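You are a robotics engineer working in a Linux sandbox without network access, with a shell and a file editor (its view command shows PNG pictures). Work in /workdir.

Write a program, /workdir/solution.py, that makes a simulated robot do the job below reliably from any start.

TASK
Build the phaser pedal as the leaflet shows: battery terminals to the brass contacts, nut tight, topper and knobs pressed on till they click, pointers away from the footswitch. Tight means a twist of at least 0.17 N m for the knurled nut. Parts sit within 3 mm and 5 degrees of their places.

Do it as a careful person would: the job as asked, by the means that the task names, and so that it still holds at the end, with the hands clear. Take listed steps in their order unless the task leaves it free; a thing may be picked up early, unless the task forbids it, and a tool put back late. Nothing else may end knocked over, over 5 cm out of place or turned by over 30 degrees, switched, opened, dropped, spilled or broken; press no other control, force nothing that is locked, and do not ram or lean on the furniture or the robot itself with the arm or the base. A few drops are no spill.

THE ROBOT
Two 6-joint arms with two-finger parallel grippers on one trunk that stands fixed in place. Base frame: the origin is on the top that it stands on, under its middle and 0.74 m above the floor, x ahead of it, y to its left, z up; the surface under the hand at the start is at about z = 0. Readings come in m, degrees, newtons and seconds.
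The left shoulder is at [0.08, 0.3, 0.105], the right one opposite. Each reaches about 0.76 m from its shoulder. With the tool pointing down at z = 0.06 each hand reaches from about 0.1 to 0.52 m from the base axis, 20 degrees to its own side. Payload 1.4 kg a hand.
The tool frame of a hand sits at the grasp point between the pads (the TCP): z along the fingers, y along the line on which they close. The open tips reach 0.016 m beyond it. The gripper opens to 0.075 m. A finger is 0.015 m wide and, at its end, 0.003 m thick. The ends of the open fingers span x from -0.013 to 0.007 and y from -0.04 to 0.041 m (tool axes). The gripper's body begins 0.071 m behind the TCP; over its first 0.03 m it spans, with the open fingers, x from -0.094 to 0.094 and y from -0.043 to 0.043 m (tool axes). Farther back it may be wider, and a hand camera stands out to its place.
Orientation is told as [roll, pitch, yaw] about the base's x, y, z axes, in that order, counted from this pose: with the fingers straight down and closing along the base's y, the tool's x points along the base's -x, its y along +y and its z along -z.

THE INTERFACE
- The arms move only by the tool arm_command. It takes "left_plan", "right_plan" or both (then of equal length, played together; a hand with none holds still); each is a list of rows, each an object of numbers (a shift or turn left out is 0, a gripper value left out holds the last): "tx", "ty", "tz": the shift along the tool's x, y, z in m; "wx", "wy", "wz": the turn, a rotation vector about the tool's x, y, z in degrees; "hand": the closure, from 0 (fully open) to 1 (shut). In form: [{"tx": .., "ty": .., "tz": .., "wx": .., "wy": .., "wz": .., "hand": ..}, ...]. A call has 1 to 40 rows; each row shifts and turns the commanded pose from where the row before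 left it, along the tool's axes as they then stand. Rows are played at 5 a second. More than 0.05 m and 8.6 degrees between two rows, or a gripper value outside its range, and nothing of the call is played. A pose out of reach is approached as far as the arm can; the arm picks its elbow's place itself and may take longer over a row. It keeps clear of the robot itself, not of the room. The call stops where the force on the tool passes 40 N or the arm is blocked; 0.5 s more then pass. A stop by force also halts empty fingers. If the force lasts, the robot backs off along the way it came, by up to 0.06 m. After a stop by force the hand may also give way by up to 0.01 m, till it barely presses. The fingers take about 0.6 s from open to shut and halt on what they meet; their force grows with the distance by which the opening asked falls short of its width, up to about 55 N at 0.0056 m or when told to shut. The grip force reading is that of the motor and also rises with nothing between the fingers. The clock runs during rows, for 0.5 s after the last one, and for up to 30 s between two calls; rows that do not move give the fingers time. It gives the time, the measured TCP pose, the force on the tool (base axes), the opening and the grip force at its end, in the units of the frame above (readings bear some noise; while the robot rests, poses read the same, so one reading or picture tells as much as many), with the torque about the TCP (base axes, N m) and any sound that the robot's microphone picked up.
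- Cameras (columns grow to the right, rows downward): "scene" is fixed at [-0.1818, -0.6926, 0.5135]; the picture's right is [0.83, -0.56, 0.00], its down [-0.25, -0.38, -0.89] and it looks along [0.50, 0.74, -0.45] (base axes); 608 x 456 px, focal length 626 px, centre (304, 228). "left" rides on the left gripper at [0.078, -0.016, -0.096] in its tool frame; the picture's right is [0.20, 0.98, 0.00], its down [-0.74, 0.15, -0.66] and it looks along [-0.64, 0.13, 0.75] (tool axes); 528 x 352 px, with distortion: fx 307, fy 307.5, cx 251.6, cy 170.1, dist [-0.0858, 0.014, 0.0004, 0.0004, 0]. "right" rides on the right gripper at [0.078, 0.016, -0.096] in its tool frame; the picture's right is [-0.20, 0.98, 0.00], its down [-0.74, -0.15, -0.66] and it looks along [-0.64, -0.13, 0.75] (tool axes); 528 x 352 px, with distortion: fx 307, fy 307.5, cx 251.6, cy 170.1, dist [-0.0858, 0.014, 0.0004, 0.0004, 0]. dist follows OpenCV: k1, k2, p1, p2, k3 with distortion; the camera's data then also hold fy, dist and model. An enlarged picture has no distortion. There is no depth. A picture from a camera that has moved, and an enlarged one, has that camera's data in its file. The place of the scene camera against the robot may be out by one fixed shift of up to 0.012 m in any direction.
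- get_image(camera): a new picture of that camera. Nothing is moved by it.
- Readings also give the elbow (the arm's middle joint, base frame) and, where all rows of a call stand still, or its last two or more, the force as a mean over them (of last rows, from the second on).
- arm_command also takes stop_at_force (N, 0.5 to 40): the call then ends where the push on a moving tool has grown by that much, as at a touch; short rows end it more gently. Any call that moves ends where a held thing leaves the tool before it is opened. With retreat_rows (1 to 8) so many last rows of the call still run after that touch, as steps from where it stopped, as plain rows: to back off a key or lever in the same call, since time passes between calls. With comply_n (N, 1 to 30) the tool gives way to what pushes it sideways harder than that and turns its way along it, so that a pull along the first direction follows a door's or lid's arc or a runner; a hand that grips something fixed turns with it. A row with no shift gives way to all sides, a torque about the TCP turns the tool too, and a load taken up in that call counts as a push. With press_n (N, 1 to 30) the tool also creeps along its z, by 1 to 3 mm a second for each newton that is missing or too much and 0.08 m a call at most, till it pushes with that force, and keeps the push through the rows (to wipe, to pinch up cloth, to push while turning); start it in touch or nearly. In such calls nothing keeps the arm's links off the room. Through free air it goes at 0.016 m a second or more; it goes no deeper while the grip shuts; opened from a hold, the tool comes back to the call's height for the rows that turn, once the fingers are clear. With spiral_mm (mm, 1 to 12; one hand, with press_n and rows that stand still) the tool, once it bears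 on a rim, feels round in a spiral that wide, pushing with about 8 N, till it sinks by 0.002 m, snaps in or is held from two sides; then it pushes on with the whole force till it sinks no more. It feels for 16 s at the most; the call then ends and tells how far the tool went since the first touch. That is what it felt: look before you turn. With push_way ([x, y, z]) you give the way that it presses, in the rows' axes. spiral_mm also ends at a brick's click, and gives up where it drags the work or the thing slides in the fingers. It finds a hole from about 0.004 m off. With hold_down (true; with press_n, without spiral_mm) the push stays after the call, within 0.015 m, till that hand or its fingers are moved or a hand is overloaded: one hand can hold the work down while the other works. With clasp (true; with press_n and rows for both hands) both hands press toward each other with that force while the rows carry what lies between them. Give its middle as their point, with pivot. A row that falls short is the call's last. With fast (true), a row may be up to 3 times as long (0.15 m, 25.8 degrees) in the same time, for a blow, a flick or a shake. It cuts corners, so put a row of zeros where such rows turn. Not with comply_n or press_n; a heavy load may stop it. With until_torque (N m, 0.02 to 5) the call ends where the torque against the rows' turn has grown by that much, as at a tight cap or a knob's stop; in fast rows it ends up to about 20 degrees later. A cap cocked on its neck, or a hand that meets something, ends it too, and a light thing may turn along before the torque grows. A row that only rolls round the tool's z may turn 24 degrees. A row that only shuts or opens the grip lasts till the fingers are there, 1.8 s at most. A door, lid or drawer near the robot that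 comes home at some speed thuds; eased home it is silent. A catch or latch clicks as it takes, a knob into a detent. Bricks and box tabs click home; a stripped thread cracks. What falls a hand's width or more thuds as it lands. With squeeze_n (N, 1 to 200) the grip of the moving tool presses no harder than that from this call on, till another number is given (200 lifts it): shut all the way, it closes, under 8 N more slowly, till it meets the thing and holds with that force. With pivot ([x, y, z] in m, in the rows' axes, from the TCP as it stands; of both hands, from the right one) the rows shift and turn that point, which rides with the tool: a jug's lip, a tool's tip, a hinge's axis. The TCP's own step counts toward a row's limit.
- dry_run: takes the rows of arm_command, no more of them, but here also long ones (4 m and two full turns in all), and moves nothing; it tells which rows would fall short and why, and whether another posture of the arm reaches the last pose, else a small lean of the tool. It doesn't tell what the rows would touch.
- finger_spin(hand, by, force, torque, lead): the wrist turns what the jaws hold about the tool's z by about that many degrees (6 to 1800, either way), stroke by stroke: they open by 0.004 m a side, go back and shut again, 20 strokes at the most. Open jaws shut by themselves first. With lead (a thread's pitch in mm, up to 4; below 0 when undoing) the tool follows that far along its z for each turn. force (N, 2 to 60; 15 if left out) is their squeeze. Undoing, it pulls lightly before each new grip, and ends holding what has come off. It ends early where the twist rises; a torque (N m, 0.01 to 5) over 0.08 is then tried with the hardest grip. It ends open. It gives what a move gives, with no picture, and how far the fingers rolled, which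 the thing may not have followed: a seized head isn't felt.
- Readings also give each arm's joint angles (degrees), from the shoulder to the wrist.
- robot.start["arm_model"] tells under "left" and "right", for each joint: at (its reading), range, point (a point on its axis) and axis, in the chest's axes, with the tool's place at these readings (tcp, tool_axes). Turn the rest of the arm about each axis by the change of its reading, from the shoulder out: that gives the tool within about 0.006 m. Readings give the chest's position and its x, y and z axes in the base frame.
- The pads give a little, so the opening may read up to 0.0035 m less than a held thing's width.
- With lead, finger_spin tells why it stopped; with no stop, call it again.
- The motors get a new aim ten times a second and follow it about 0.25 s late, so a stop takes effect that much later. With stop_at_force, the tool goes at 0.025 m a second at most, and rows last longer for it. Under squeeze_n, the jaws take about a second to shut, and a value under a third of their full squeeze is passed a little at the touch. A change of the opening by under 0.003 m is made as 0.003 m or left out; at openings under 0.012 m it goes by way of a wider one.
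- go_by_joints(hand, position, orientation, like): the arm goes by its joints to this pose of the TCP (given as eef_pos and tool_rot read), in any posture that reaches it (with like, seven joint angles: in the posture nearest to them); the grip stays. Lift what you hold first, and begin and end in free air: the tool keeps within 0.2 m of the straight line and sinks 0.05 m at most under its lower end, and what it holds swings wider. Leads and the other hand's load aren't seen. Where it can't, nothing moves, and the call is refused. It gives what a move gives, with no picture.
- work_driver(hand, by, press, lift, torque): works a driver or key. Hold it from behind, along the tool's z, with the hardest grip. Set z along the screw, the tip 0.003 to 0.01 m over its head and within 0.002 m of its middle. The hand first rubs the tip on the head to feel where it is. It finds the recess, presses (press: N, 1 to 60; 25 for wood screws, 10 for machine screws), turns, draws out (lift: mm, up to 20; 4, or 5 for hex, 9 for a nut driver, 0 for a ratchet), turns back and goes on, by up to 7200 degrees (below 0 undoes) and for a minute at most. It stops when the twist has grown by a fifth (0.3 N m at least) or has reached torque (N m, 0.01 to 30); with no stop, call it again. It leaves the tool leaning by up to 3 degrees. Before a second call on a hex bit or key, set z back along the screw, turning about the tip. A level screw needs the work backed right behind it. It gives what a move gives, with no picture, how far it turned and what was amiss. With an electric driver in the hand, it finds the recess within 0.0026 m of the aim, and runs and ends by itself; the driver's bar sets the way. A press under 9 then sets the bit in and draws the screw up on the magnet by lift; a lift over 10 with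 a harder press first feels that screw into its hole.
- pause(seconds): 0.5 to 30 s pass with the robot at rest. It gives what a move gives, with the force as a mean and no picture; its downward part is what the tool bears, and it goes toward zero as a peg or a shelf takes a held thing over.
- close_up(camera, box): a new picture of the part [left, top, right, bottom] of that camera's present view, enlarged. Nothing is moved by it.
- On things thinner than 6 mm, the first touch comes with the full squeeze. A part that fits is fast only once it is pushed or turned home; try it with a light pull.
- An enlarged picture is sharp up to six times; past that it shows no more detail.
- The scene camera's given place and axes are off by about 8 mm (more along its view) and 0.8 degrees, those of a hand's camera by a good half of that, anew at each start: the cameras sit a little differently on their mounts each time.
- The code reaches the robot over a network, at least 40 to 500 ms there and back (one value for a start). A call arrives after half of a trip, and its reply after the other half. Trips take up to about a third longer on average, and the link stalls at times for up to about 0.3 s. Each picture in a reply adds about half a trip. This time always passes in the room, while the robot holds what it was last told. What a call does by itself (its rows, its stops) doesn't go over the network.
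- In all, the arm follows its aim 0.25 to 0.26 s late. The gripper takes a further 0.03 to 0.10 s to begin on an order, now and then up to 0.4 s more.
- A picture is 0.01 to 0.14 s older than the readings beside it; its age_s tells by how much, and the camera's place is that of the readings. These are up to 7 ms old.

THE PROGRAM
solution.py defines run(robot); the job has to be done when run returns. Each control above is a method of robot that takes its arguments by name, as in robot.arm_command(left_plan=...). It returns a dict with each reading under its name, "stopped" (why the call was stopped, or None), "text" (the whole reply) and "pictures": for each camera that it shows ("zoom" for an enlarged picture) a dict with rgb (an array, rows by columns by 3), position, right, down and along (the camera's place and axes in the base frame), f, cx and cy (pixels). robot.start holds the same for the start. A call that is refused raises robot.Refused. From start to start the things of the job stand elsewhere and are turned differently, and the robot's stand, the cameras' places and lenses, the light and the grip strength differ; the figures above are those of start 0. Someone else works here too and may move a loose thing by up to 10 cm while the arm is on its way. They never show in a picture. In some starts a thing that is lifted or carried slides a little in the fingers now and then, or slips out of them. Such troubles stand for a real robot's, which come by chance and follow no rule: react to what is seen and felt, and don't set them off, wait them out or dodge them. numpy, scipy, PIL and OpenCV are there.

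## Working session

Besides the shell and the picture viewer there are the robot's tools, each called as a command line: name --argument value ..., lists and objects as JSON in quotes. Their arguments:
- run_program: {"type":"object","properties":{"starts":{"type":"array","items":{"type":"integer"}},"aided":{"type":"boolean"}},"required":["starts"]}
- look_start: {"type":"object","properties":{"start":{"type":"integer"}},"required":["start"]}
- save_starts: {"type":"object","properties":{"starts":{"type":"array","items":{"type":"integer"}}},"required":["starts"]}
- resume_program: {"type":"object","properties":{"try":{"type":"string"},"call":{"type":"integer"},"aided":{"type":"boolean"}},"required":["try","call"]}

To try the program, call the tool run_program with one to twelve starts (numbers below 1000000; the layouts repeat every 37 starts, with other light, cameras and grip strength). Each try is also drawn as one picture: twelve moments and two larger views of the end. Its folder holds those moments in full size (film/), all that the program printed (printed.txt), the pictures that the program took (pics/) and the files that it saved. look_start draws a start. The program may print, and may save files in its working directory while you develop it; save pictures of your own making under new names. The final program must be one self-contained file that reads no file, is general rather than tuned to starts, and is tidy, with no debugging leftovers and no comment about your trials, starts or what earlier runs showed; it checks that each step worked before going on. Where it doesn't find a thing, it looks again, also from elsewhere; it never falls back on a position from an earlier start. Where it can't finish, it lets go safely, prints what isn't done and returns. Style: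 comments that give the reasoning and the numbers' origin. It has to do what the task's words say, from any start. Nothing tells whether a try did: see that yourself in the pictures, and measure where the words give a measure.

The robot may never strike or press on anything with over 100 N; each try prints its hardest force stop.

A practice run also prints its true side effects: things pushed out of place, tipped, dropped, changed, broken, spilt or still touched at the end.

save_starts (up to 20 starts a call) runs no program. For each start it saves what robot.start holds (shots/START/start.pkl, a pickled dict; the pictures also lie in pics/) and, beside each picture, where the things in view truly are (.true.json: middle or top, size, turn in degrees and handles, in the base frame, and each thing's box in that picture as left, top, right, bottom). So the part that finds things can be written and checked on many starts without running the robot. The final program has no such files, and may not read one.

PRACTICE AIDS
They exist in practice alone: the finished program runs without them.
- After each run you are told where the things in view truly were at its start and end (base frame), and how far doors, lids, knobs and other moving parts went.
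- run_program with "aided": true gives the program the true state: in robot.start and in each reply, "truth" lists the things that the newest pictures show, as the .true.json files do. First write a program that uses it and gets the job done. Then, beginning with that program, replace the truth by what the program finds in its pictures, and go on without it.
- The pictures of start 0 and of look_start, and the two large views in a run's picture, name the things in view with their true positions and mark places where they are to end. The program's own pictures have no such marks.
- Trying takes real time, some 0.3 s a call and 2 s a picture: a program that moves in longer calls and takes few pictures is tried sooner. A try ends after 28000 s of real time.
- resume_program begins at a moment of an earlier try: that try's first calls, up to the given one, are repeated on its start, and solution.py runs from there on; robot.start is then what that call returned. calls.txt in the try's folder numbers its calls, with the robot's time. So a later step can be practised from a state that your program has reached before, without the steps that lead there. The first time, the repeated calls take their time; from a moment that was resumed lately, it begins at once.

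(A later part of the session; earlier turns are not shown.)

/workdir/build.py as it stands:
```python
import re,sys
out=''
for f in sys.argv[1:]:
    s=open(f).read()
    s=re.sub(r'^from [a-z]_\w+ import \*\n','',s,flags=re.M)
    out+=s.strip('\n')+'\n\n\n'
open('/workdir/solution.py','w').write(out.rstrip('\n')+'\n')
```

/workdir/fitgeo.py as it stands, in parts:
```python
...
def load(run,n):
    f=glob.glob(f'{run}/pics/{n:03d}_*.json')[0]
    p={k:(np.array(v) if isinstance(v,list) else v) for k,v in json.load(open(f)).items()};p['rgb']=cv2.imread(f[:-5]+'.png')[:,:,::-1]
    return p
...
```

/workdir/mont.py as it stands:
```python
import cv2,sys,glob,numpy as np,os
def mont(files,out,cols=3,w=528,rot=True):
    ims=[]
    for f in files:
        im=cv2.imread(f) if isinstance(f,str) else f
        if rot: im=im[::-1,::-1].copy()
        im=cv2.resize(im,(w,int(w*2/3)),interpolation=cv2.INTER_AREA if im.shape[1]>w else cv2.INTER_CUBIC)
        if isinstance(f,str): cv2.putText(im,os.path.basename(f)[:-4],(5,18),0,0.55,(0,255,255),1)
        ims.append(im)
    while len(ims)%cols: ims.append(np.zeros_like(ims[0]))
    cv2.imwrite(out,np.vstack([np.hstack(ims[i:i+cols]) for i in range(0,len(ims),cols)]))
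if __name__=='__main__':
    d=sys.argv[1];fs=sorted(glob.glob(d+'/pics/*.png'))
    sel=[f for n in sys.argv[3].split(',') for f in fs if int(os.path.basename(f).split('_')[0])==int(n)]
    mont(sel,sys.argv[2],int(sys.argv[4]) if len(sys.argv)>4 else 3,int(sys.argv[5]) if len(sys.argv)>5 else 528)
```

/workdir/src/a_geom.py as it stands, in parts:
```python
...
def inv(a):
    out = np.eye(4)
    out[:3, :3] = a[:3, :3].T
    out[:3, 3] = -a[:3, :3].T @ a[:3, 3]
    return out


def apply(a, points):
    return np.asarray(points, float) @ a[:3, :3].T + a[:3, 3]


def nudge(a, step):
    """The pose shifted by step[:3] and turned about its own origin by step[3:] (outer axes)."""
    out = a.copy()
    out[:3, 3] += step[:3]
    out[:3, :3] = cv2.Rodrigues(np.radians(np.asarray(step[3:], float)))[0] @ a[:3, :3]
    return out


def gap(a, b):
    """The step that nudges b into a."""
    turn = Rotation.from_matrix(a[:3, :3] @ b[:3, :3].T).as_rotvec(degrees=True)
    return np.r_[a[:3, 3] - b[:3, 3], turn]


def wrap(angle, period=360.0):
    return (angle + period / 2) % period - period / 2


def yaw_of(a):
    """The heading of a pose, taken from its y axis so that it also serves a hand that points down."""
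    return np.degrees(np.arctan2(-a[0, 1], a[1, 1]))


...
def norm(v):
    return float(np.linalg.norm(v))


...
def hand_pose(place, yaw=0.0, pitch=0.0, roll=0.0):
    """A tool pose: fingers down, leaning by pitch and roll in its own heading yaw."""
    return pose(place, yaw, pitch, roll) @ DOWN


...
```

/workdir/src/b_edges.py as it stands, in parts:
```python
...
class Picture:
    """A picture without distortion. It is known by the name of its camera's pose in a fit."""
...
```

View /workdir/start0/pics/000_scene.png

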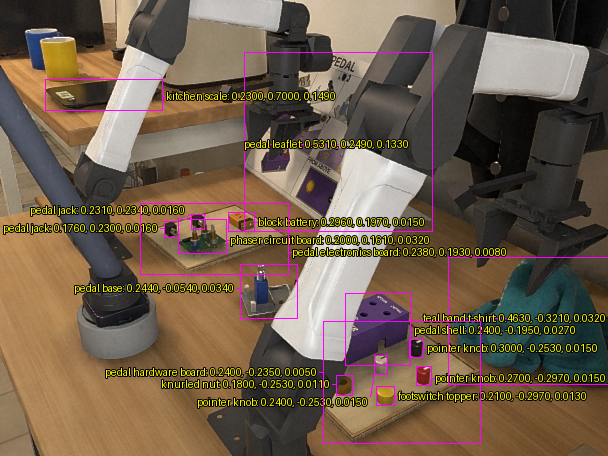

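```bash
cd /workdir && python3 mont.py runs/004_start8 tmp/a.png 4,8,11,15,22,26,29,33,62,65,72,83 3 528
```

```text
(no output)
```

View /workdir/tmp/a.png

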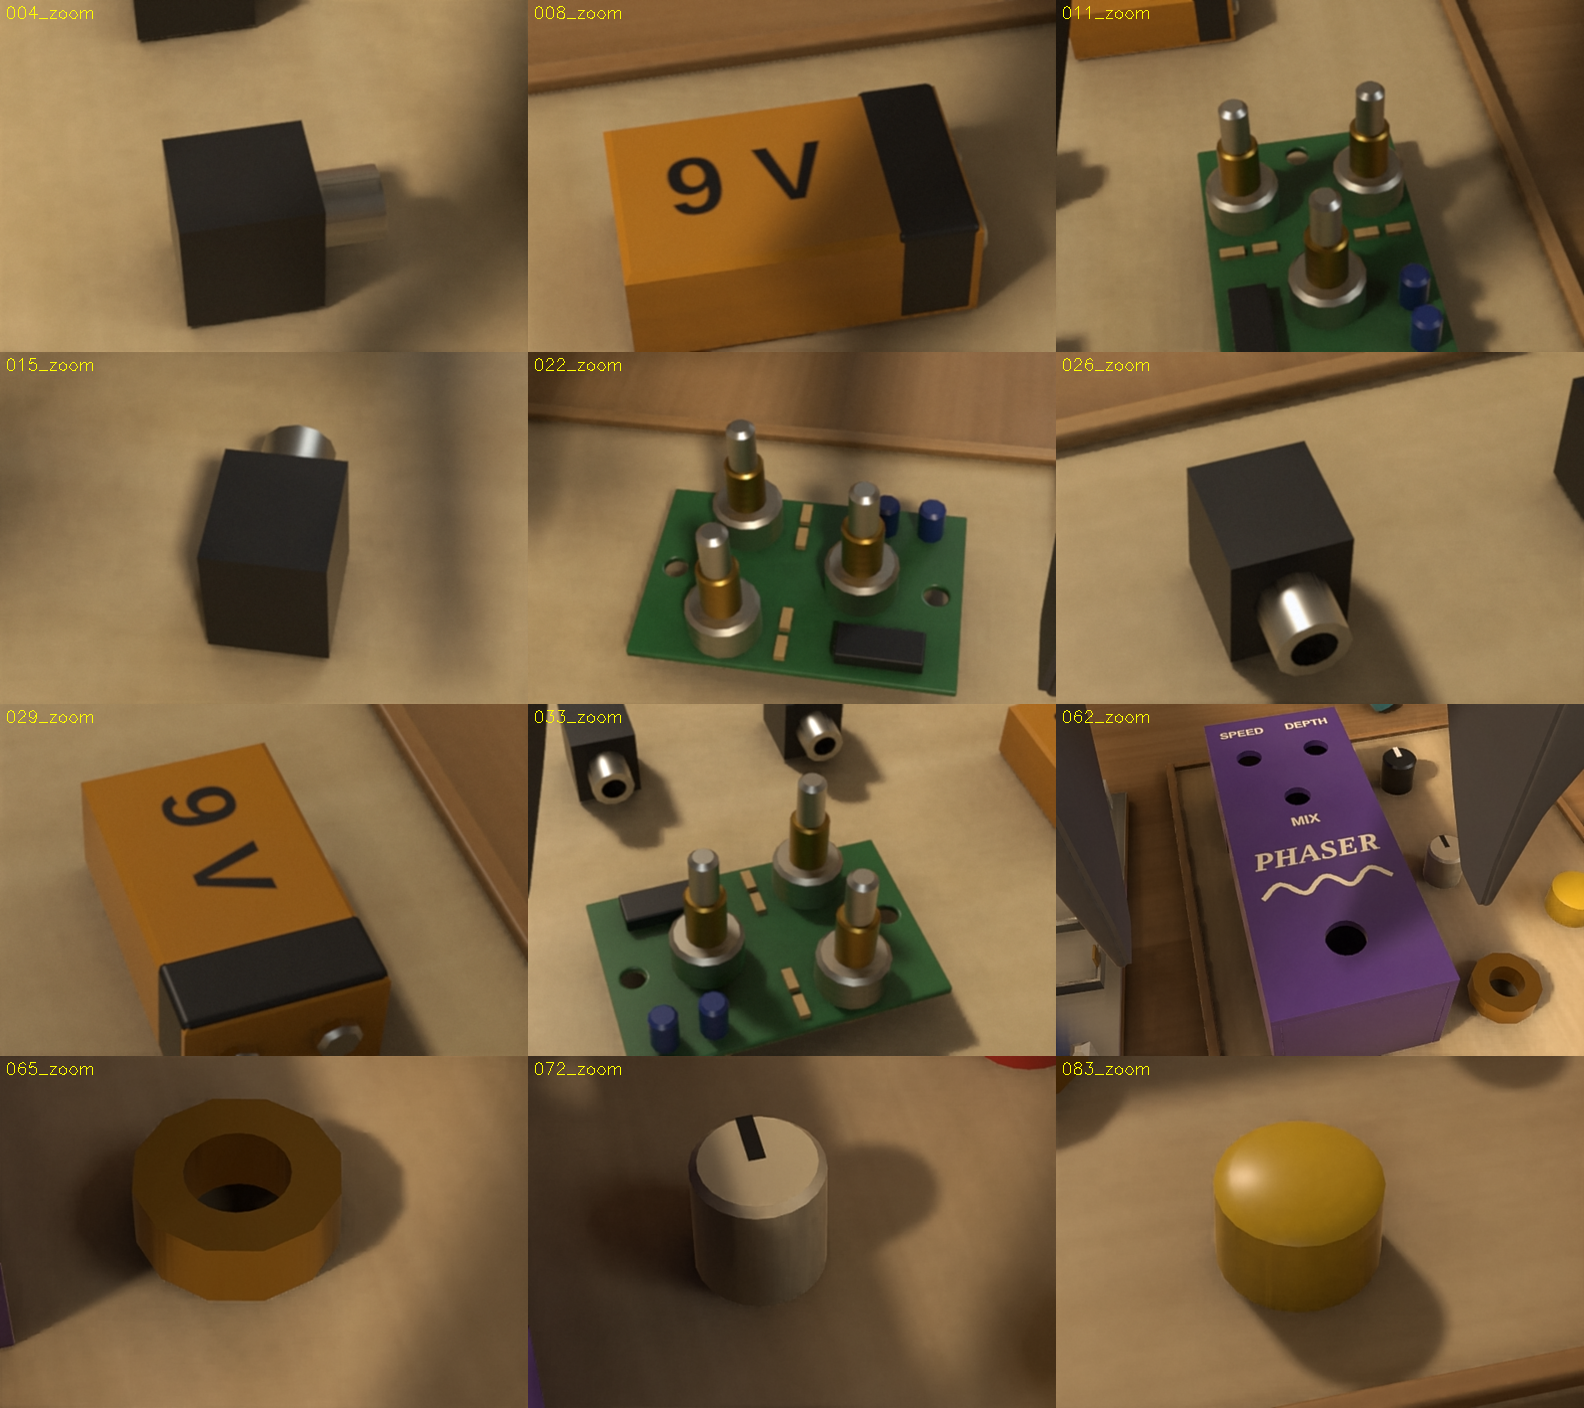

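```bash
cd /workdir && python3 mont.py runs/004_start8 tmp/a.png 37,38,44,45,51,52 3 528; python3 - <<'E'
import json,glob
for s in (0,1,2,3):
    for t in json.load(open(f'shots/{s}/pics/000_scene.true.json'))[:3] if isinstance(json.load(open(f'shots/{s}/pics/000_scene.true.json')),list) else []:
        print(t)
E
head -c 900 shots/8/pics/000_scene.true.json; head -30 tmp/layouts.txt
```

```text
{"time_s": 0.0, "things": [{"name": "pedal base", "centre": [0.301, -0.043, 0.034], "size": [0.064, 0.15, 0.067], "yaw": -93.0, "tilt": 0, "foot_top_z": [0.0, 0.067], "box": [338, 191, 369, 254]}, {"name": "pedal jack", "centre": [0.248, 0.27, 0.016], "size": [0.027, 0.016, 0.02], "yaw": -88.0, "tilt": 0, "foot_top_z": [0.006, 0.026], "box": [210, 235, 223, 245]}, {"name": "pedal jack", "centre": [0.303, 0.272, 0.016], "size": [0.027, 0.016, 0.02], "yaw": -88.0, "tilt": 0, "foot_top_z": [0.006, 0.026], "box": [211, 213, 223, 222]}, {"name": "block battery", "centre": [0.367, 0.233, 0.015], "size": [0.046, 0.026, 0.017], "yaw": -88.0, "tilt": 0, "foot_top_z": [0.006, 0.023], "box": [225, 186, 246, 199]}, {"name": "phaser circuit board", "centre": [0.27, 0.2, 0.032], "size": [0.046, 0.068, 0.034], "yaw": -88.0, "tilt": 0, "foot_top_z": [0.015, 0.049], "box": [238, 217, 258, 246]}, {"name":0 [-0.1818 -0.6926  0.5135] 626.4 [0.4, 0.2962, 0.1086] [0.3988, -0.2964, 0.1187] [0.0001, -0.0001, 0.105] 307.0 307.0
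     pedal base [0.244, -0.054, 0.034] [0.064, 0.15, 0.067] -108.0
     pedal jack [0.176, 0.23, 0.016] [0.027, 0.016, 0.02] -86.0
     pedal jack [0.231, 0.234, 0.016] [0.027, 0.016, 0.02] -86.0
     block battery [0.296, 0.197, 0.015] [0.046, 0.026, 0.017] -86.0
     phaser circuit board [0.2, 0.161, 0.032] [0.046, 0.068, 0.034] -86.0
     pedal shell [0.24, -0.195, 0.027] [0.058, 0.144, 0.042] -90.0
     knurled nut [0.18, -0.253, 0.011] [0.025, 0.025, 0.009] 0.0
     footswitch topper [0.21, -0.297, 0.013] [0.02, 0.02, 0.014] 0.0
     pointer knob [0.24, -0.253, 0.015] [0.016, 0.016, 0.017] -90.0
     pointer knob [0.27, -0.297, 0.015] [0.016, 0.016, 0.017] -90.0
     pointer knob [0.3, -0.253, 0.015] [0.016, 0.016, 0.017] -90.0
     pedal leaflet [0.531, 0.249, 0.133] [0.42, 0.193, 0.265] -94.0
     pedal hardware board [0.24, -0.235, 0.005] [0.18, 0.2, 0.009] -90.0
     pedal electronics board [0.238, 0.193, 0.008] [0.17, 0.2, 0.015] -86.0
1 [-0.518   0.9573  0.6442] 626.4 [0.398, 0.2959, 0.112] [0.3985, -0.2966, 0.1187] [-0.0, 0.0001, 0.105] 307.0 307.0
     pedal base [0.302, -0.036, 0.034] [0.064, 0.15, 0.067] -93.0
     pedal jack [0.233, 0.246, 0.016] [0.027, 0.016, 0.02] -68.0
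     pedal jack [0.284, 0.267, 0.016] [0.027, 0.016, 0.02] -68.0
     block battery [0.358, 0.253, 0.015] [0.046, 0.026, 0.017] -68.0
     phaser circuit board [0.278, 0.188, 0.032] [0.046, 0.068, 0.034] -68.0
     pedal shell [0.291, -0.143, 0.027] [0.058, 0.144, 0.042] -90.0
     knurled nut [0.231, -0.2, 0.011] [0.025, 0.025, 0.009] 0.0
     footswitch topper [0.261, -0.244, 0.013] [0.02, 0.02, 0.014] 0.0
     pointer knob [0.321, -0.245, 0.015] [0.016, 0.016, 0.017] -90.0
     pedal electronics board [0.304, 0.231, 0.008] [0.17, 0.2, 0.015] -68.0
     pedal leaflet [0.595, 0.293, 0.133] [0.42, 0.193, 0.265] -91.0
     pedal hardware board [0.291, -0.183, 0.005] [0.18, 0.2, 0.009] -90.0
2 [-0.2036  0.2677  1.3153] 626.4 [0.3979, 0.296, 0.112] [0.3987, -0.2967, 0.119] [0.0001, 0.0, 0.1048] 307.0 307.0
     pedal base [0.268, -0.058, 0.034] [0.064, 0.15, 0.067] -69.0
```

View /workdir/tmp/a.png

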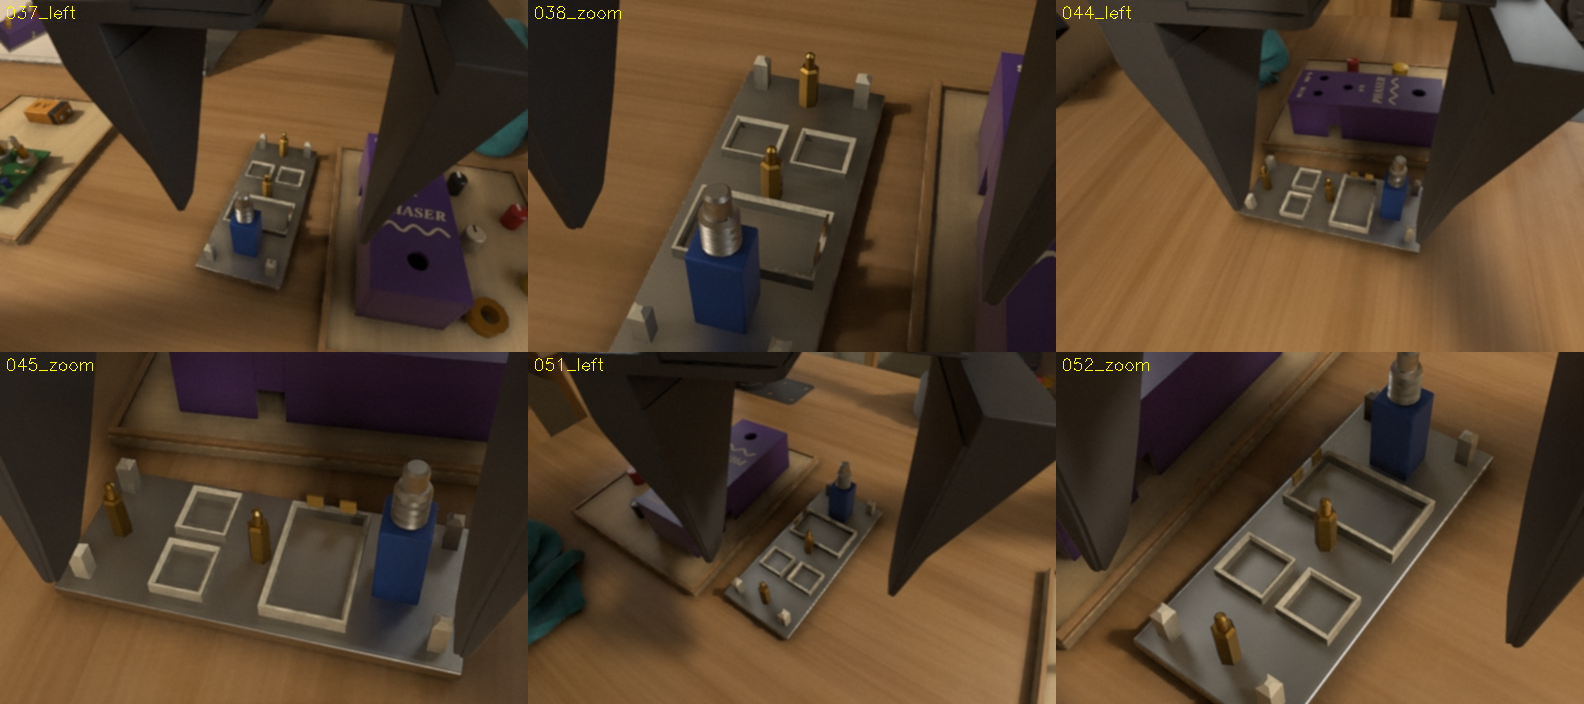

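```bash
cd /workdir && python3 - <<'E'
import pickle,numpy as np
s=pickle.load(open('shots/8/start.pkl','rb'))
print(s.keys())
for k,v in s['arm_model']['left'].items(): print(k,v)
p=s['pictures']['left'];print({k:v for k,v in p.items() if k!='rgb'})
print(s['text'][:1500])
E
cat tmp/exp.py; cat runs/010_start12/calls.txt | head -5; ls runs/010_start12
```

```text
dict_keys(['stopped', 'text', 'time_s', 'left_eef_pos', 'left_tool_rot', 'left_force', 'left_moment', 'left_gripper_width', 'left_grip_force', 'left_joint angles', 'left_elbow', 'right_eef_pos', 'right_tool_rot', 'right_force', 'right_moment', 'right_gripper_width', 'right_grip_force', 'right_joint angles', 'right_elbow', 'chest position', 'chest axes', 'pictures', 'arm_model'])
at [0.38, 25.65, 0.0, 76.18, 79.45, 89.69, 0.41]
range [[-148.0, 173.0], [-88.0, 118.0], [0.0, 0.0], [2.0, 175.0], [-88.0, 88.0], [2.0, 178.0], [-118.0, 118.0]]
point [[0.06, 0.3, -0.0409], [0.08, 0.2998, 0.0], [0.08, 0.2998, 0.0], [0.1943, 0.2991, 0.238], [0.4464, 0.2974, 0.2465], [0.4842, 0.2972, 0.1716], [0.4439, 0.2972, 0.1372]]
axis [[0.0, 0.0, -1.0], [0.0067, 1.0, 0.0], [0.0, 0.0, 0.0], [0.0067, 1.0, 0.0], [0.0067, 1.0, 0.0], [0.9997, -0.0067, -0.0224], [0.0224, 0.0052, 0.9997]]
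slides [False, False, False, False, False, False, False]
tcp [0.397, 0.2965, 0.0073]
tool_axes [[-0.9998, -0.0004, 0.0224], [-0.0005, 1.0, -0.0052], [-0.0224, -0.0052, -0.9997]]
{'position': array([0.3202, 0.2808, 0.2108]), 'right': array([-0.2033,  0.9791, -0.0012]), 'down': array([0.7527, 0.157 , 0.6394]), 'along': array([ 0.6263,  0.1291, -0.7688]), 'f': 307.0, 'cx': 251.6, 'cy': 170.1, 'fy': 307.5, 'dist': array([-0.0858,  0.014 ,  0.0004,  0.0004,  0.    ]), 'model': 'radial', 'age_s': 0.027}
time_s: 0.0
left_eef_pos: [0.3972, 0.2964, 0.1124]
left_tool_rot: [-0.3, 1.3, 0.0]
left_force: [0.9, -0.3, -0.6]
left_moment: [0.04, 0.03, 0.0]
left_gripper_width: 0.0749
left_grip_force: 0.0
left_joint angles: [0.4, 25.7, 0.0, 76.2, 79.4, 89.7, 0.4]
left_elbow: [0.194, 0.2988, 0.343]
right_eef_pos: [0.3982, -0.2963, 0.1191]
right_tool_rot: [0.4, 1.9, 0.0]
right_force: [0.7, -0.2, 0.3]
right_moment: [0.01, 0.02, 0.04]
right_gripper_width: 0.0749
right_grip_force: 0.2
right_joint angles: [0.4, 26.7, 0.0, 73.3, 82.0, 89.6, 0.4]
right_elbow: [0.199, -0.2991, 0.3408]
chest position: [-0.0, 0.0001, 0.105]
chest axes: [[1.0, 0.0, 0.0], [0.0, 1.0, 0.0], [0.0, 0.0, 1.0]]
def run(robot):
    import pickle
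    log=[];rng=np.random.default_rng(0)
    for side in ('left','right'):
        a=Arm(robot,side)
        def to(q,n,tail,tag):
            a.play([a.aim+(q-a.aim)*(i+1)/n for i in range(n)]+[q]*tail);log.append((side,tag,a.aim.copy(),a.q.copy(),a.force,a.read))
        to(a.solve(hand_pose((300,-10,110),0),a.q)[0],20,3,'go')
        for j in range(6):
            for d in [1]*9+[-1]*12+[1]*3:
                to(a.aim+np.eye(6)[j]*d*0.1*(1 if j==0 else 1.5),1,1,j)
        to(a.zero,20,3,'go')
    pickle.dump(log,open('log.pkl','wb'))
1 5.2 s arm_command
2 6.3 s arm_command
3 7.5 s arm_command
4 8.7 s arm_command
5 9.8 s arm_command
calls.txt
film
film.png
log.pkl
pics
printed.txt
solution.py
```

```bash
cd /workdir && python3 - <<'E'
import pickle,numpy as np,json,glob
np.set_printoptions(precision=2,suppress=True,linewidth=200)
L=pickle.load(open('runs/010_start12/log.pkl','rb'))
for l in L[:30]+L[73:98]:
    print(l[0],l[1],l[2]-L[0][2],l[3]-l[2],l[5][:3,3],l[4])
for f in ['037_left','038_zoom','039_zoom']:
    print(json.load(open(f'runs/004_start8/pics/{f}.json')))
E
```

```text
left go [0. 0. 0. 0. 0. 0.] [ 0.04 -0.31  0.26 -0.1  -0.14 -0.16] [299.1  -9.9 111. ] [-1.2  1.6 -0.6]
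left 0 [0.1 0.  0.  0.  0.  0. ] [-0.03 -0.29  0.31 -0.16 -0.14 -0.13] [299.  -10.1 110.7] [-0.5  1.4 -0.9]
left 0 [0.2 0.  0.  0.  0.  0. ] [-0.15 -0.34  0.24 -0.13 -0.2  -0.15] [299.  -10.2 111.3] [-1.1  2.9 -1.2]
left 0 [0.3 0.  0.  0.  0.  0. ] [-0.29 -0.25  0.15 -0.19 -0.27 -0.08] [299.5 -10.7 111.1] [ 6.9 -7.1  3.1]
left 0 [0.4 0.  0.  0.  0.  0. ] [-0.22 -0.34  0.47 -0.35 -0.2  -0.02] [298.4 -10.9 110.3] [-0.1  1.4  1. ]
left 0 [0.5 0.  0.  0.  0.  0. ] [-0.26 -0.33  0.46 -0.35 -0.2   0.04] [298.1 -11.2 110.3] [-0.6  0.4  0.5]
left 0 [0.6 0.  0.  0.  0.  0. ] [-0.01 -0.29  0.37 -0.22  0.15 -0.01] [296.8 -11.8 110.2] [-1.3  1.4 -0.4]
left 0 [0.7 0.  0.  0.  0.  0. ] [-0.05 -0.35  0.48 -0.34  0.08 -0.05] [296.4 -12.2 110.2] [ 0.   1.  -0.7]
left 0 [0.8 0.  0.  0.  0.  0. ] [ 0.03 -0.31  0.39 -0.29  0.08  0.03] [295.5 -13.1 110.3] [ 0.1  0.9 -1. ]
left 0 [0.9 0.  0.  0.  0.  0. ] [-0.08 -0.33  0.42 -0.3   0.08  0.02] [295.5 -13.  110.3] [-0.4  0.8 -0.6]
left 0 [0.8 0.  0.  0.  0.  0. ] [-0.   -0.29  0.36 -0.28  0.08 -0.  ] [295.7 -13.  110.3] [ 0.2 -0.2  0.1]
left 0 [0.7 0.  0.  0.  0.  0. ] [ 0.11 -0.31  0.39 -0.29  0.08  0.01] [295.6 -13.  110.3] [-0.9  0.1  0. ]
left 0 [0.6 0.  0.  0.  0.  0. ] [-0.01 -0.27  0.44 -0.24  0.07 -0.01] [296.5 -11.8 109.9] [-5.7  7.6 -3.7]
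left 0 [0.5 0.  0.  0.  0.  0. ] [ 0.17 -0.29  0.4  -0.32  0.08 -0.03] [296.4 -12.5 110.1] [-0.4  1.4 -1.3]
left 0 [0.4 0.  0.  0.  0.  0. ] [ 0.2  -0.29  0.41 -0.32  0.08 -0.  ] [296.8 -12.2 110.1] [-1.5  2.  -0.6]
left 0 [0.3 0.  0.  0.  0.  0. ] [ 0.24 -0.26  0.35 -0.3   0.08 -0.06] [297.2 -12.  110.1] [-1.4  2.7 -1.4]
left 0 [0.2 0.  0.  0.  0.  0. ] [ 0.21 -0.25  0.34 -0.3   0.08 -0.19] [297.9 -11.4 110.1] [-1.2  1.4  0.2]
left 0 [0.1 0.  0.  0.  0.  0. ] [ 0.27 -0.26  0.36 -0.31  0.08  0.07] [298.1 -11.4 110.1] [ 0.6 -1.4  0.4]
left 0 [0. 0. 0. 0. 0. 0.] [ 0.2  -0.18  0.54 -0.28  0.07  0.  ] [298.5 -10.1 108.9] [ 0.9 -1.5  0.8]
left 0 [-0.1  0.   0.   0.   0.   0. ] [ 0.23 -0.18  0.51 -0.26  0.07  0.03] [298.9  -9.8 109. ] [-2.1  1.1 -0.7]
left 0 [-0.2  0.   0.   0.   0.   0. ] [ 0.33 -0.18  0.51 -0.26  0.07  0.03] [298.9  -9.8 109. ] [-1.9  0.8 -0.8]
left 0 [-0.3  0.   0.   0.   0.   0. ] [ 0.23 -0.12 -0.02 -0.06  0.08  0.03] [300.8  -9.8 110.8] [-2.2  1.3 -0.8]
left 0 [-0.2  0.   0.   0.   0.   0. ] [ 0.13 -0.12 -0.03 -0.06  0.08  0.13] [300.8  -9.9 110.8] [-0.6  0.1 -0.4]
left 0 [-0.1  0.   0.   0.   0.   0. ] [ 0.04 -0.   -0.24  0.03  0.08 -0.06] [301.  -10.1 110.9] [ 3.9 -5.8  2.2]
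left 0 [0. 0. 0. 0. 0. 0.] [ 0.02  0.04 -0.22  0.11  0.07  0.02] [300.3 -10.2 110.6] [ 1.2 -0.9  0.6]
left 1 [0.   0.15 0.   0.   0.   0.  ] [ 0.03 -0.09  0.12  0.03  0.06  0.03] [299.6  -9.6 109.1] [ 0.1 -0.4  1. ]
left 1 [0.  0.3 0.  0.  0.  0. ] [ 0.03 -0.27  0.18  0.01  0.06  0.03] [299.5  -9.5 109.1] [ 0.5 -0.9  0.5]
left 1 [0.   0.45 0.   0.   0.   0.  ] [ 0.19 -0.25  0.29 -0.06  0.12  0.09] [298.7 -10.  107.5] [-0.1  0.1  3.2]
left 1 [0.  0.6 0.  0.  0.  0. ] [-0.01 -0.38  0.29 -0.02  0.05 -0.01] [299.5  -9.1 107.4] [-0.5  1.9 -0.2]
left 1 [0.   0.75 0.   0.   0.   0.  ] [-0.03 -0.53  0.28 -0.14  0.06 -0.03] [300.   -9.4 107.4] [-0.5 -0.1  0.7]
left 3 [0.   0.   0.   0.15 0.   0.  ] [ 0.07  0.05  0.06 -0.18  0.07 -0.03] [299.7 -10.1 109.4] [ 4.  -3.6  1.8]
left 3 [0.  0.  0.  0.3 0.  0. ] [ 0.07  0.17 -0.04 -0.21  0.06 -0.03] [299.6 -10.  109.1] [ 0.5 -0.4  0.6]
left 3 [0.   0.   0.   0.45 0.   0.  ] [-0.04  0.05  0.07  0.01  0.12 -0.04] [299.   -8.  109.6] [ 0.2 -0.5 -2.9]
left 3 [0.  0.  0.  0.6 0.  0. ] [ 0.04  0.09  0.14 -0.33  0.05 -0.06] [298.8  -8.8 109. ] [-1.1  0.8 -1.6]
left 3 [0.   0.   0.   0.75 0.   0.  ] [ 0.04  0.09  0.14 -0.48  0.05 -0.06] [298.8  -8.8 109. ] [ 0.2 -0.7 -1.4]
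left 3 [0.  0.  0.  0.9 0.  0. ] [ 0.02  0.18 -0.05 -0.17  0.11 -0.08] [298.2  -7.7 109.4] [-0.7  1.  -0.6]
left 3 [0.   0.   0.   1.05 0.   0.  ] [ 0.04  0.18 -0.08 -0.3   0.1  -0.06] [298.1  -7.8 109.5] [ 0.  -0.6 -0.3]
left 3 [0.  0.  0.  1.2 0.  0. ] [-0.05 -0.02  0.47 -0.58  0.02 -0.06] [297.4  -6.5 108.7] [ 1.3 -1.3  0.6]
left 3 [0.   0.   0.   1.35 0.   0.  ] [-0.05  0.05  0.19 -0.03  0.07 -0.06] [296.2  -5.  109.7] [-0.6  1.8 -0.8]
left 3 [0.  0.  0.  1.2 0.  0. ] [ 0.01 -0.05  0.35 -0.22  0.09 -0.1 ] [296.5  -5.8 109.5] [ 0.7 -1.3  1.2]
left 3 [0.   0.   0.   1.05 0.   0.  ] [ 0.08  0.05  0.06 -0.02  0.09 -0.02] [296.7  -6.8 110. ] [ 3.3 -4.3  1.7]
left 3 [0.  0.  0.  0.9 0.  0. ] [ 0.05  0.11  0.01  0.26  0.09 -0.05] [296.6  -6.4 109.9] [-0.1  1.1 -1. ]
left 3 [0.   0.   0.   0.75 0.   0.  ] [ 0.05  0.01  0.14  0.1   0.1  -0.05] [297.2  -7.  109.8] [-0.3 -0.5 -0.9]
left 3 [0.  0.  0.  0.6 0.  0. ] [ 0.07  0.02  0.13  0.25  0.1  -0.03] [297.1  -7.1 109.8] [-0.2  0.4  1.2]
left 3 [0.   0.   0.   0.45 0.   0.  ] [ 0.2  -0.03  0.08  0.29  0.18  0.  ] [297.   -8.  110.2] [ 0.6 -0.9  0. ]
left 3 [0.  0.  0.  0.3 0.  0. ] [ 0.12 -0.04  0.14  0.31  0.11  0.02] [297.5  -8.  110. ] [-1.4 -0.1 -0.3]
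left 3 [0.   0.   0.   0.15 0.   0.  ] [ 0.11  0.09  0.05  0.28  0.12 -0.09] [298.3  -8.7 109.4] [-3.9  3.4 -2.3]
left 3 [0. 0. 0. 0. 0. 0.] [ 0.1   0.13 -0.23  0.39  0.13  0.  ] [299.2  -9.6 110.2] [-1.6  1.3 -1.4]
left 3 [ 0.    0.    0.   -0.15  0.    0.  ] [ 0.13 -0.02  0.47 -0.22  0.07  0.03] [299.3 -10.3 108.1] [-1.2  1.4 -0.3]
left 3 [ 0.   0.   0.  -0.3  0.   0. ] [ 0.15 -0.08  0.52 -0.14  0.14  0.05] [299.4 -10.3 108.2] [ 0.4 -0.6  0.6]
left 3 [ 0.    0.    0.   -0.45  0.    0.  ] [ 0.16 -0.01  0.06  0.13  0.15 -0.04] [300.2 -11.2 109.6] [-2.   2.7 -1.2]
left 3 [ 0.   0.   0.  -0.3  0.   0. ] [ 0.16  0.03 -0.    0.    0.15 -0.04] [300.3 -11.3 109.6] [-1.1  0.6 -0.3]
left 3 [ 0.    0.    0.   -0.15  0.    0.  ] [ 0.16  0.03 -0.   -0.15  0.15 -0.04] [300.3 -11.3 109.6] [-0.5 -0.2 -0.6]
left 3 [0. 0. 0. 0. 0. 0.] [ 0.08  0.    0.22 -0.08  0.14 -0.02] [299.5  -9.7 109. ] [-2.   1.1 -1. ]
left 4 [0.   0.   0.   0.   0.15 0.  ] [-0.01  0.04  0.17 -0.06 -0.02 -0.01] [300.1  -9.4 109. ] [-0.2  1.  -0.3]
{'position': [0.1334, -0.0759, 0.2209], 'right': [-0.1953, 0.9807, -0.0025], 'down': [0.7431, 0.1496, 0.6523], 'along': [0.6401, 0.1256, -0.758], 'f': 307.0, 'cx': 251.6, 'cy': 170.1, 'fy': 307.5, 'dist': [-0.0858, 0.014, 0.0004, 0.0004, 0], 'model': 'radial', 'age_s': 0.03}
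{'position': [0.1335, -0.0759, 0.2209], 'right': [-0.1953, 0.9807, -0.0025], 'down': [0.743, 0.1496, 0.6523], 'along': [0.6401, 0.1255, -0.758], 'f': 693.2, 'cx': 263.9, 'cy': 190.0, 'age_s': 0.026}
{'position': [0.1335, -0.0759, 0.2209], 'right': [-0.1953, 0.9807, -0.0025], 'down': [0.743, 0.1496, 0.6523], 'along': [0.6401, 0.1255, -0.758], 'f': 1385.4, 'cx': 211.9, 'cy': 401.3, 'age_s': 0.045}
```

```bash
cd /workdir && rm src/d_arm.py && cat > src/c_belief.py <<'E'
from a_geom import *


# ---------------------------------------------------------------------------------------------
# What is believed about the arms, the cameras and the things: one Kalman filter for all of it.
# Since the errors are tied together, a part's place as seen from a hand is known much better
# than the place of either, and every picture also calibrates the arm that took it.
# ---------------------------------------------------------------------------------------------

class Belief:
    def __init__(self):
        self.cov = np.zeros((0, 0))
        self.owners = []

    def claim(self, spread, correct):
        """Adds six unknowns with these standard deviations; correct(step) applies a change to them."""
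        slot = slice(len(self.cov), len(self.cov) + 6)
        self.cov = np.pad(self.cov, (0, 6))
        self.owners.append((slot, correct))
        self.fade(slot, 0, spread)
        return slot

    def fade(self, slot, kept, spread):
        """Keeps a share of what is known of six unknowns and adds fresh doubt."""
        self.cov[slot] *= kept
        self.cov[:, slot] *= kept
        self.cov[slot, slot] += np.diag(np.square(spread))

    def learn(self, rates, sureness, miss):
        """Takes in a fitted pose. miss() is the step still wanting to it, sureness the fit's information."""
        tied = self.cov @ rates.T
        doubt = rates @ tied
        for _ in range(3):      # repeated, because turns of a few degrees are not quite linear
            step = tied @ np.linalg.solve(doubt + 1e-9 * np.eye(len(doubt)), miss())
            for slot, correct in self.owners:
                correct(step[slot])
        self.cov -= tied @ np.linalg.solve(np.eye(len(doubt)) + sureness @ doubt, sureness) @ tied.T
        self.cov = (self.cov + self.cov.T) / 2


def lever(arm):
    """How a step of a body shows at a point that lies by arm from its origin."""
    out = np.eye(6)
    out[:3, 3:] = np.radians(np.cross(np.eye(3), arm)).T
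    return out


class Frame:
    """Something with an uncertain pose, standing free or riding on a parent."""

    def __init__(self, belief, parent, local, spread):
        self.belief, self.parent, self.local = belief, parent, local
        self.slot = belief.claim(spread, self.correct)

    def correct(self, step):
        self.local = nudge(self.local, step)

    def pose(self):
        return self.local if self.parent is None else self.parent.pose() @ self.local

    def rates(self):
        """How the pose changes with each unknown of the belief."""
        if self.parent is None:
            out = np.zeros((6, len(self.belief.cov)))
            out[:, self.slot] = np.eye(6)
            return out
        on = self.parent.pose()
        out = lever(on[:3, :3] @ self.local[:3, 3]) @ self.parent.rates()
        out[:, self.slot] += np.kron(np.eye(2), on[:3, :3])
        return out

    def rates_from(self, other):
        """The same for the pose as another frame sees it."""
        return self.rates() - lever(self.pose()[:3, 3] - other.pose()[:3, 3]) @ other.rates()

    def doubt_from(self, other):
        rates = self.rates_from(other)
        return rates @ self.belief.cov @ rates.T

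    def put(self, parent, local, spread):
        """Starts afresh from a new pose."""
        self.parent, self.local = parent, local
        self.belief.fade(self.slot, 0, spread)

    def hand_to(self, parent, spread):
        """Stays where it is, give or take the spread, but rides on another parent from now on."""
        before, now = self.rates(), self.pose()
        self.parent, self.local = parent, now if parent is None else inv(parent.pose()) @ now
        after = self.rates()
        own = after[:, self.slot].copy()
        after[:, self.slot] = 0
        change = np.eye(len(self.belief.cov))
        change[self.slot] = own.T @ (before - after)
        self.belief.cov = change @ self.belief.cov @ change.T
        self.loosen(spread)

    def loosen(self, spread):
        self.belief.fade(self.slot, 1, spread)

    def pin(self, axes, miss, spread):
        """Takes in that on these of its six axes the pose is off by miss, give or take the spread."""
        doubt = self.belief.cov[self.slot, self.slot][np.ix_(axes, axes)]
        noise = np.diag(np.square(spread))
        goal = doubt @ np.linalg.solve(doubt + noise, miss)
        start = self.local
        rates = np.eye(len(self.belief.cov))[self.slot][axes]
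        self.belief.learn(rates, np.linalg.inv(noise), lambda: goal - gap(self.local, start)[axes])
E
cat > src/e_arm.py <<'E'
from b_edges import *
from c_belief import *


# ---------------------------------------------------------------------------------------------
# The arms.
# ---------------------------------------------------------------------------------------------

class Trouble(Exception):
    """A step could not be done."""


def camera_pose(data):
    out = pose(1000 * np.array(data["position"]))
    out[:3, :3] = Rotation.from_matrix(np.c_[data["right"], data["down"], data["along"]]).as_matrix()
    return out


WIDEST = 75.0       # the gripper's opening
TIP = 16.0          # how far the fingertips reach beyond the TCP


class Arm:
    """One arm. Its true pose is its reading, corrected by six joint offsets and by the momentary slack."""

    JOINTS = [0, 1, 3, 4, 5, 6]     # the third of the seven readings is not a joint
    # Friction lets each joint rest about this far (degrees) behind its aim, either way.
    PLAY = np.array([0.13, 0.25, 0.25, 0.22, 0.20, 0.15])
    # What constant offsets leave unexplained: backlash and bending, which change as the arm moves.
    SLACK = np.array([0.9, 0.9, 0.9, 0.25, 0.25, 0.25])

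    def __init__(self, robot, belief, side):
        self.robot, self.belief, self.side = robot, belief, side
        self.sign = 1 if side == "left" else -1
        start = robot.start
        model, chest = start["arm_model"][side], 1000 * np.array(start["chest position"])
        self.zero = np.array(model["at"])[self.JOINTS]
        self.range = np.array(model["range"])[self.JOINTS]
        self.points = chest + 1000 * np.array(model["point"])[self.JOINTS]
        axes = np.array(model["axis"])[self.JOINTS]
        self.axes = axes / np.linalg.norm(axes, axis=1, keepdims=True)
        self.home = pose(chest + 1000 * np.array(model["tcp"]))
        self.home[:3, :3] = Rotation.from_matrix(np.array(model["tool_axes"]).T).as_matrix()

        # The tool is said to lie 2 to 6 degrees from its reading: about 2 degrees a joint.
        self.offsets, self.slack = np.zeros(6), np.zeros(6)
        self.offset_slot = belief.claim(np.full(6, 2.0), self.correct_offsets)
        self.slack_slot = belief.claim(self.SLACK, self.correct_slack)
        self.q = self.zero
        self.take(start)
        self.aim = self.q
        self.lag = np.zeros(6)      # where in its play each joint rests
        self.load = None

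        self.lens = start["pictures"][side]
        self.told_mount = inv(self.chain(self.q)[0]) @ camera_pose(self.lens)
        self.camera = Frame(belief, self, self.told_mount, [6, 6, 6, 0.6, 0.6, 0.6])

    def correct_offsets(self, step):
        self.offsets = self.offsets + step

    def correct_slack(self, step):
        self.slack = self.slack + step

    def chain(self, q):
        """The tool's pose at these joint angles, and how it moves per degree of each joint."""
        link, points, axes = np.eye(4), [], []
        for point, axis, angle in zip(self.points, self.axes, np.radians(q - self.zero)):
            points.append(apply(link, point))
            axes.append(link[:3, :3] @ axis)
            turn = np.eye(4)
            turn[:3, :3] = cv2.Rodrigues(axis * angle)[0]
            turn[:3, 3] = point - turn[:3, :3] @ point
            link = link @ turn
        tool = link @ self.home
        return tool, np.c_[np.radians(np.cross(axes, tool[:3, 3] - points)), axes].T

    def solve(self, tool, q):
        """The joint angles near q that give this pose, and how far they miss it."""
        for _ in range(40):
            now, rates = self.chain(q)
            miss = gap(tool, now)
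            if norm(miss) < 1e-3:
                break
            step = np.linalg.solve(rates.T @ rates + 1e-3 * np.eye(6), rates.T @ miss)
            q = q + step * min(1, 20 / np.abs(step).max())
        return wrap(q), norm(miss)

    def pose(self):
        return nudge(self.chain(self.q + self.offsets)[0], self.slack)

    def rates(self):
        out = np.zeros((6, len(self.belief.cov)))
        out[:, self.offset_slot] = self.chain(self.q + self.offsets)[1]
        out[:, self.slack_slot] = np.eye(6)
        return out

    def joints_for(self, tool):
        """The joint readings at which the tool truly has this pose; None where it is out of reach."""
        # The search starts from the rest posture, swung toward the goal with the wrist rolled to suit.
        way = tool[:2, 3] - self.points[0, :2]
        swing = -np.degrees(np.arctan2(way[1], way[0]))
        guess = np.r_[swing, self.zero[1:5], wrap(yaw_of(tool) + swing)]
        q, miss = self.solve(nudge(tool, -self.slack), guess)
        q = q - self.offsets
        inside = np.all((q > self.range[:, 0] + 1.5) & (q < self.range[:, 1] - 1.5))
        return q if miss < 0.1 and inside else None

    def reaches(self, *tools):
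        return all(self.joints_for(tool) is not None for tool in tools)

    def note(self, read, guess):
        """Takes in a reading of the tool's pose. The farther the arm has moved, the less holds of its slack."""
        q = self.solve(read, guess)[0]
        kept = np.exp(-np.abs(q - self.q).sum() / 150)
        self.slack = self.slack * kept
        self.belief.fade(self.slack_slot, kept, self.SLACK * np.sqrt(1 - kept ** 2))
        self.q = q

    def take(self, reply):
        roll, pitch, yaw = reply[self.side + "_tool_rot"]
        self.note(hand_pose(1000 * np.array(reply[self.side + "_eef_pos"]), yaw, pitch, roll),
                  np.array(reply[self.side + "_joint angles"])[self.JOINTS])
        self.opening = 1000 * reply[self.side + "_gripper_width"]
        self.force = np.array(reply[self.side + "_force"])

    def picture(self, box=None):
        """The hand camera's view, or a box of it, without distortion."""
        height, width = self.lens["rgb"].shape[:2]
        box = [0, 0, width, height] if box is None else [int(round(v)) for v in box]
        data = self.robot.close_up(camera=self.side, box=box)["pictures"]["zoom"]
        self.note(camera_pose(data) @ inv(self.told_mount), self.q)
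        return Picture(data, self.camera)

    def play(self, path, opening=None, **options):
        """Plays one row for each set of joint aims."""
        rows, last = [], self.chain(self.aim)[0]
        for q in path:
            now = self.chain(q)[0]
            step = inv(last) @ now
            turn = Rotation.from_matrix(step[:3, :3]).as_rotvec(degrees=True)
            rows.append(dict(zip(("tx", "ty", "tz", "wx", "wy", "wz"), map(float, np.r_[step[:3, 3] / 1000, turn]))))
            last = now
        if opening is not None:
            rows[0]["hand"] = float(np.clip(1 - opening / WIDEST, 0, 1))
        was = self.q
        reply = self.robot.arm_command(**{self.side + "_plan": rows}, **options)
        self.take(reply)
        self.lag = np.clip(self.lag + (path[-1] - self.aim) - (self.q - was), -self.PLAY, self.PLAY)
        self.aim = path[-1]
        if reply["stopped"] or "out of reach" in reply["text"]:
            self.resume()
        return reply

    def resume(self):
        """After a stop, or a move that the robot steered itself, the aim is where the arm stands."""
        self.aim, self.lag = self.q, np.zeros(6)

    def route(self, tools, pace):
        """Joint aims, one a row, through these true poses at no more than pace (mm a row)."""
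        path, begin, last, bias = [], self.pose(), self.q, self.aim - self.q
        for tool in tools:
            end = self.joints_for(tool)
            if end is None:
                raise Trouble(f"the {self.side} hand cannot reach {tool[:3, 3].round()}")
            step = gap(tool, begin)
            # A row may turn by 8.6 degrees; the eased middle of a leg is 1.4 times as fast as its mean.
            turn = max(norm(step[3:]), np.abs(end - last).max())
            count = max(2, int(np.ceil(1.4 * max(norm(step[:3]) / pace, turn / 7.0))))
            share = np.cumsum(np.minimum(np.sin(np.pi * (np.arange(count) + 0.5) / count), 0.7))
            # The aim leads each joint by its play, in the direction in which that joint has to go.
            lead = self.aim - self.q - self.lag + self.PLAY * np.clip((end - last) / 0.15, -1, 1) \
                + self.lag * np.clip(1 - np.abs(end - last) / 0.15, 0, 1)
            for part in share / share[-1]:
                q = last + part * (end - last)
                if norm(step[3:]) < 10:     # without much of a turn the tool keeps to a straight line
                    q = self.solve(nudge(nudge(begin, part * step), -self.slack), q + self.offsets)[0] - self.offsets
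                path.append(q + bias + (lead - bias) * min(1, 2 * part))
            begin, last, bias = tool, end, lead
        return path

    def go(self, *tools, pace=35.0, opening=None, rest=0, **options):
        """Moves through these true poses, then rests for some rows."""
        path = self.route(tools, pace)
        path += path[-1:] * rest
        for first in range(0, len(path), 40):
            reply = self.play(path[first:first + 40], opening, **options)
            if reply["stopped"]:
                break
        return reply

    def grip(self, opening, **options):
        return self.play([self.aim], opening, **options)
E
cat > tmp/exp.py <<'E'
def run(robot):
    import pickle
    log=[];b=Belief()
    L,R=Arm(robot,b,'left'),Arm(robot,b,'right')
    def shot(a,tag,box=None):
        height, width = a.lens["rgb"].shape[:2]
        r=robot.close_up(camera=a.side,box=box or [0,0,528,352]);log.append((a.side,tag,r['pictures']['zoom'],r.get('truth'),a.q.copy(),a.opening))
    for a in (L,R):
        s=a.sign
        a.go(hand_pose((330,s*290,130)),hand_pose((200,s*215,170),0,-8),rest=1)
        shot(a,'A');shot(a,'A1',[40,0,290,167]);shot(a,'A2',[230,0,480,167]);shot(a,'A3',[130,130,380,297])
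        if s>0: shot(a,'leaf',[130,232,310,352])
        a.go(hand_pose((220,s*60-20,150),-s*50,-5),rest=1)
        shot(a,'B')
        a.go(hand_pose((200,s*215,170),0,-8))
    pickle.dump((robot.start,log),open('log.pkl','wb'))
E
python3 build.py src/a_geom.py src/b_edges.py src/c_belief.py src/e_arm.py tmp/exp.py
```

```text
(no output)
```

run_program --starts '[0,1]' --aided true

```text
start 0: the program ran to its end; ended at 23 s after 17 calls; force stops 0; side effects: none; picture: runs/011_start0/film.png
truly, at the start (base frame, m): pedal base middle [0.244, -0.054, 0.034], turned -108.0 degrees; pedal jack middle [0.176, 0.23, 0.016], turned -86.0 degrees; pedal jack middle [0.231, 0.234, 0.016], turned -86.0 degrees; block battery middle [0.296, 0.197, 0.015], turned -86.0 degrees; phaser circuit board middle [0.2, 0.161, 0.032], turned -86.0 degrees; pedal shell middle [0.24, -0.195, 0.027], turned -90.0 degrees; knurled nut middle [0.18, -0.253, 0.011], turned 0.0 degrees; footswitch topper middle [0.21, -0.297, 0.013], turned 0.0 degrees; pointer knob middle [0.24, -0.253, 0.015], turned -90.0 degrees; pointer knob middle [0.27, -0.297, 0.015], turned -90.0 degrees; pointer knob middle [0.3, -0.253, 0.015], turned -90.0 degrees; teal band t-shirt middle [0.463, -0.321, 0.032], its own corners (two of the hem, then the upper outer ends) [[0.384, -0.325, 0.001], [0.456, -0.317, 0.001], [0.512, -0.419, 0.001], [0.408, -0.244, 0.001]], the middle of its top edge [0.547, -0.343, 0.005], 21% lying open; pedal leaflet middle [0.531, 0.249, 0.133], turned -94.0 degrees; pedal hardware board middle [0.24, -0.235, 0.005], turned -90.0 degrees; pedal electronics board middle [0.238, 0.193, 0.008], turned -86.0 degrees; kitchen scale middle [0.23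, 0.7, 0.149], turned -90.0 degrees
truly, at the end (base frame, m): pedal base middle [0.244, -0.054, 0.034], turned -108.0 degrees; pedal jack middle [0.176, 0.23, 0.016], turned -86.0 degrees; pedal jack middle [0.231, 0.234, 0.016], turned -86.0 degrees; phaser circuit board middle [0.2, 0.161, 0.032], turned -86.0 degrees; pedal shell middle [0.24, -0.195, 0.027], turned -90.0 degrees; knurled nut middle [0.18, -0.253, 0.011], turned 0.0 degrees; footswitch topper middle [0.21, -0.297, 0.013], turned 0.0 degrees; pointer knob middle [0.24, -0.253, 0.015], turned -90.0 degrees; pointer knob middle [0.27, -0.297, 0.015], turned -90.0 degrees; pointer knob middle [0.3, -0.253, 0.015], turned -90.0 degrees; pedal electronics board middle [0.238, 0.193, 0.008], turned -86.0 degrees; pedal hardware board middle [0.24, -0.235, 0.005], turned -90.0 degrees; teal band t-shirt middle [0.463, -0.321, 0.032], its own corners (two of the hem, then the upper outer ends) [[0.384, -0.325, 0.001], [0.456, -0.317, 0.001], [0.512, -0.419, 0.001], [0.408, -0.244, 0.001]], the middle of its top edge [0.547, -0.343, 0.005], 21% lying open; pedal leaflet middle [0.531, 0.249, 0.133], turned -94.0 degrees

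start 1: the program ran to its end; ended at 20 s after 17 calls; force stops 0; side effects: none; picture: runs/011_start1/film.png
truly, at the start (base frame, m): pedal base middle [0.302, -0.036, 0.034], turned -93.0 degrees; pedal jack middle [0.233, 0.246, 0.016], turned -68.0 degrees; pedal jack middle [0.284, 0.267, 0.016], turned -68.0 degrees; block battery middle [0.358, 0.253, 0.015], turned -68.0 degrees; phaser circuit board middle [0.278, 0.188, 0.032], turned -68.0 degrees; pedal shell middle [0.291, -0.143, 0.027], turned -90.0 degrees; knurled nut middle [0.231, -0.2, 0.011], turned 0.0 degrees; footswitch topper middle [0.261, -0.244, 0.013], turned 0.0 degrees; pointer knob middle [0.321, -0.245, 0.015], turned -90.0 degrees; teal band t-shirt middle [0.513, -0.271, 0.032], its own corners (two of the hem, then the upper outer ends) [[0.434, -0.275, 0.001], [0.506, -0.267, 0.001], [0.562, -0.369, 0.001], [0.458, -0.194, 0.001]], the middle of its top edge [0.597, -0.293, 0.005], 21% lying open; pedal electronics board middle [0.304, 0.231, 0.008], turned -68.0 degrees; pedal leaflet middle [0.595, 0.293, 0.133], turned -91.0 degrees; pedal hardware board middle [0.291, -0.183, 0.005], turned -90.0 degrees; lantern pane middle [0.363, 0.447, -0.217], turned -90.0 degrees; lantern pane middle [0.311, 0.447, -0.217], turned -90.0 degrees; lantern glass board middle [0.285, 0.355, -0.24], turned -90.0 degrees
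truly, at the end (base frame, m): pedal base middle [0.302, -0.036, 0.034], turned -93.0 degrees; pedal jack middle [0.233, 0.246, 0.016], turned -68.0 degrees; pedal jack middle [0.284, 0.267, 0.016], turned -68.0 degrees; block battery middle [0.358, 0.253, 0.015], turned -68.0 degrees; phaser circuit board middle [0.278, 0.188, 0.032], turned -68.0 degrees; pedal shell middle [0.291, -0.143, 0.027], turned -90.0 degrees; knurled nut middle [0.231, -0.2, 0.011], turned 0.0 degrees; footswitch topper middle [0.261, -0.244, 0.013], turned 0.0 degrees; pointer knob middle [0.291, -0.201, 0.015], turned -90.0 degrees; pointer knob middle [0.321, -0.245, 0.015], turned -90.0 degrees; pointer knob middle [0.351, -0.201, 0.015], turned -90.0 degrees; pedal hardware board middle [0.291, -0.183, 0.005], turned -90.0 degrees; pedal electronics board middle [0.304, 0.231, 0.008], turned -68.0 degrees; teal band t-shirt middle [0.513, -0.271, 0.032], its own corners (two of the hem, then the upper outer ends) [[0.434, -0.275, 0.001], [0.506, -0.267, 0.001], [0.562, -0.369, 0.001], [0.458, -0.194, 0.001]], the middle of its top edge [0.597, -0.293, 0.005], 21% lying open; pedal leaflet middle [0.595, 0.293, 0.133], turned -91.0 degrees; lantern glass board middle [0.285, 0.355, -0.24], turned -90.0 degrees
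```

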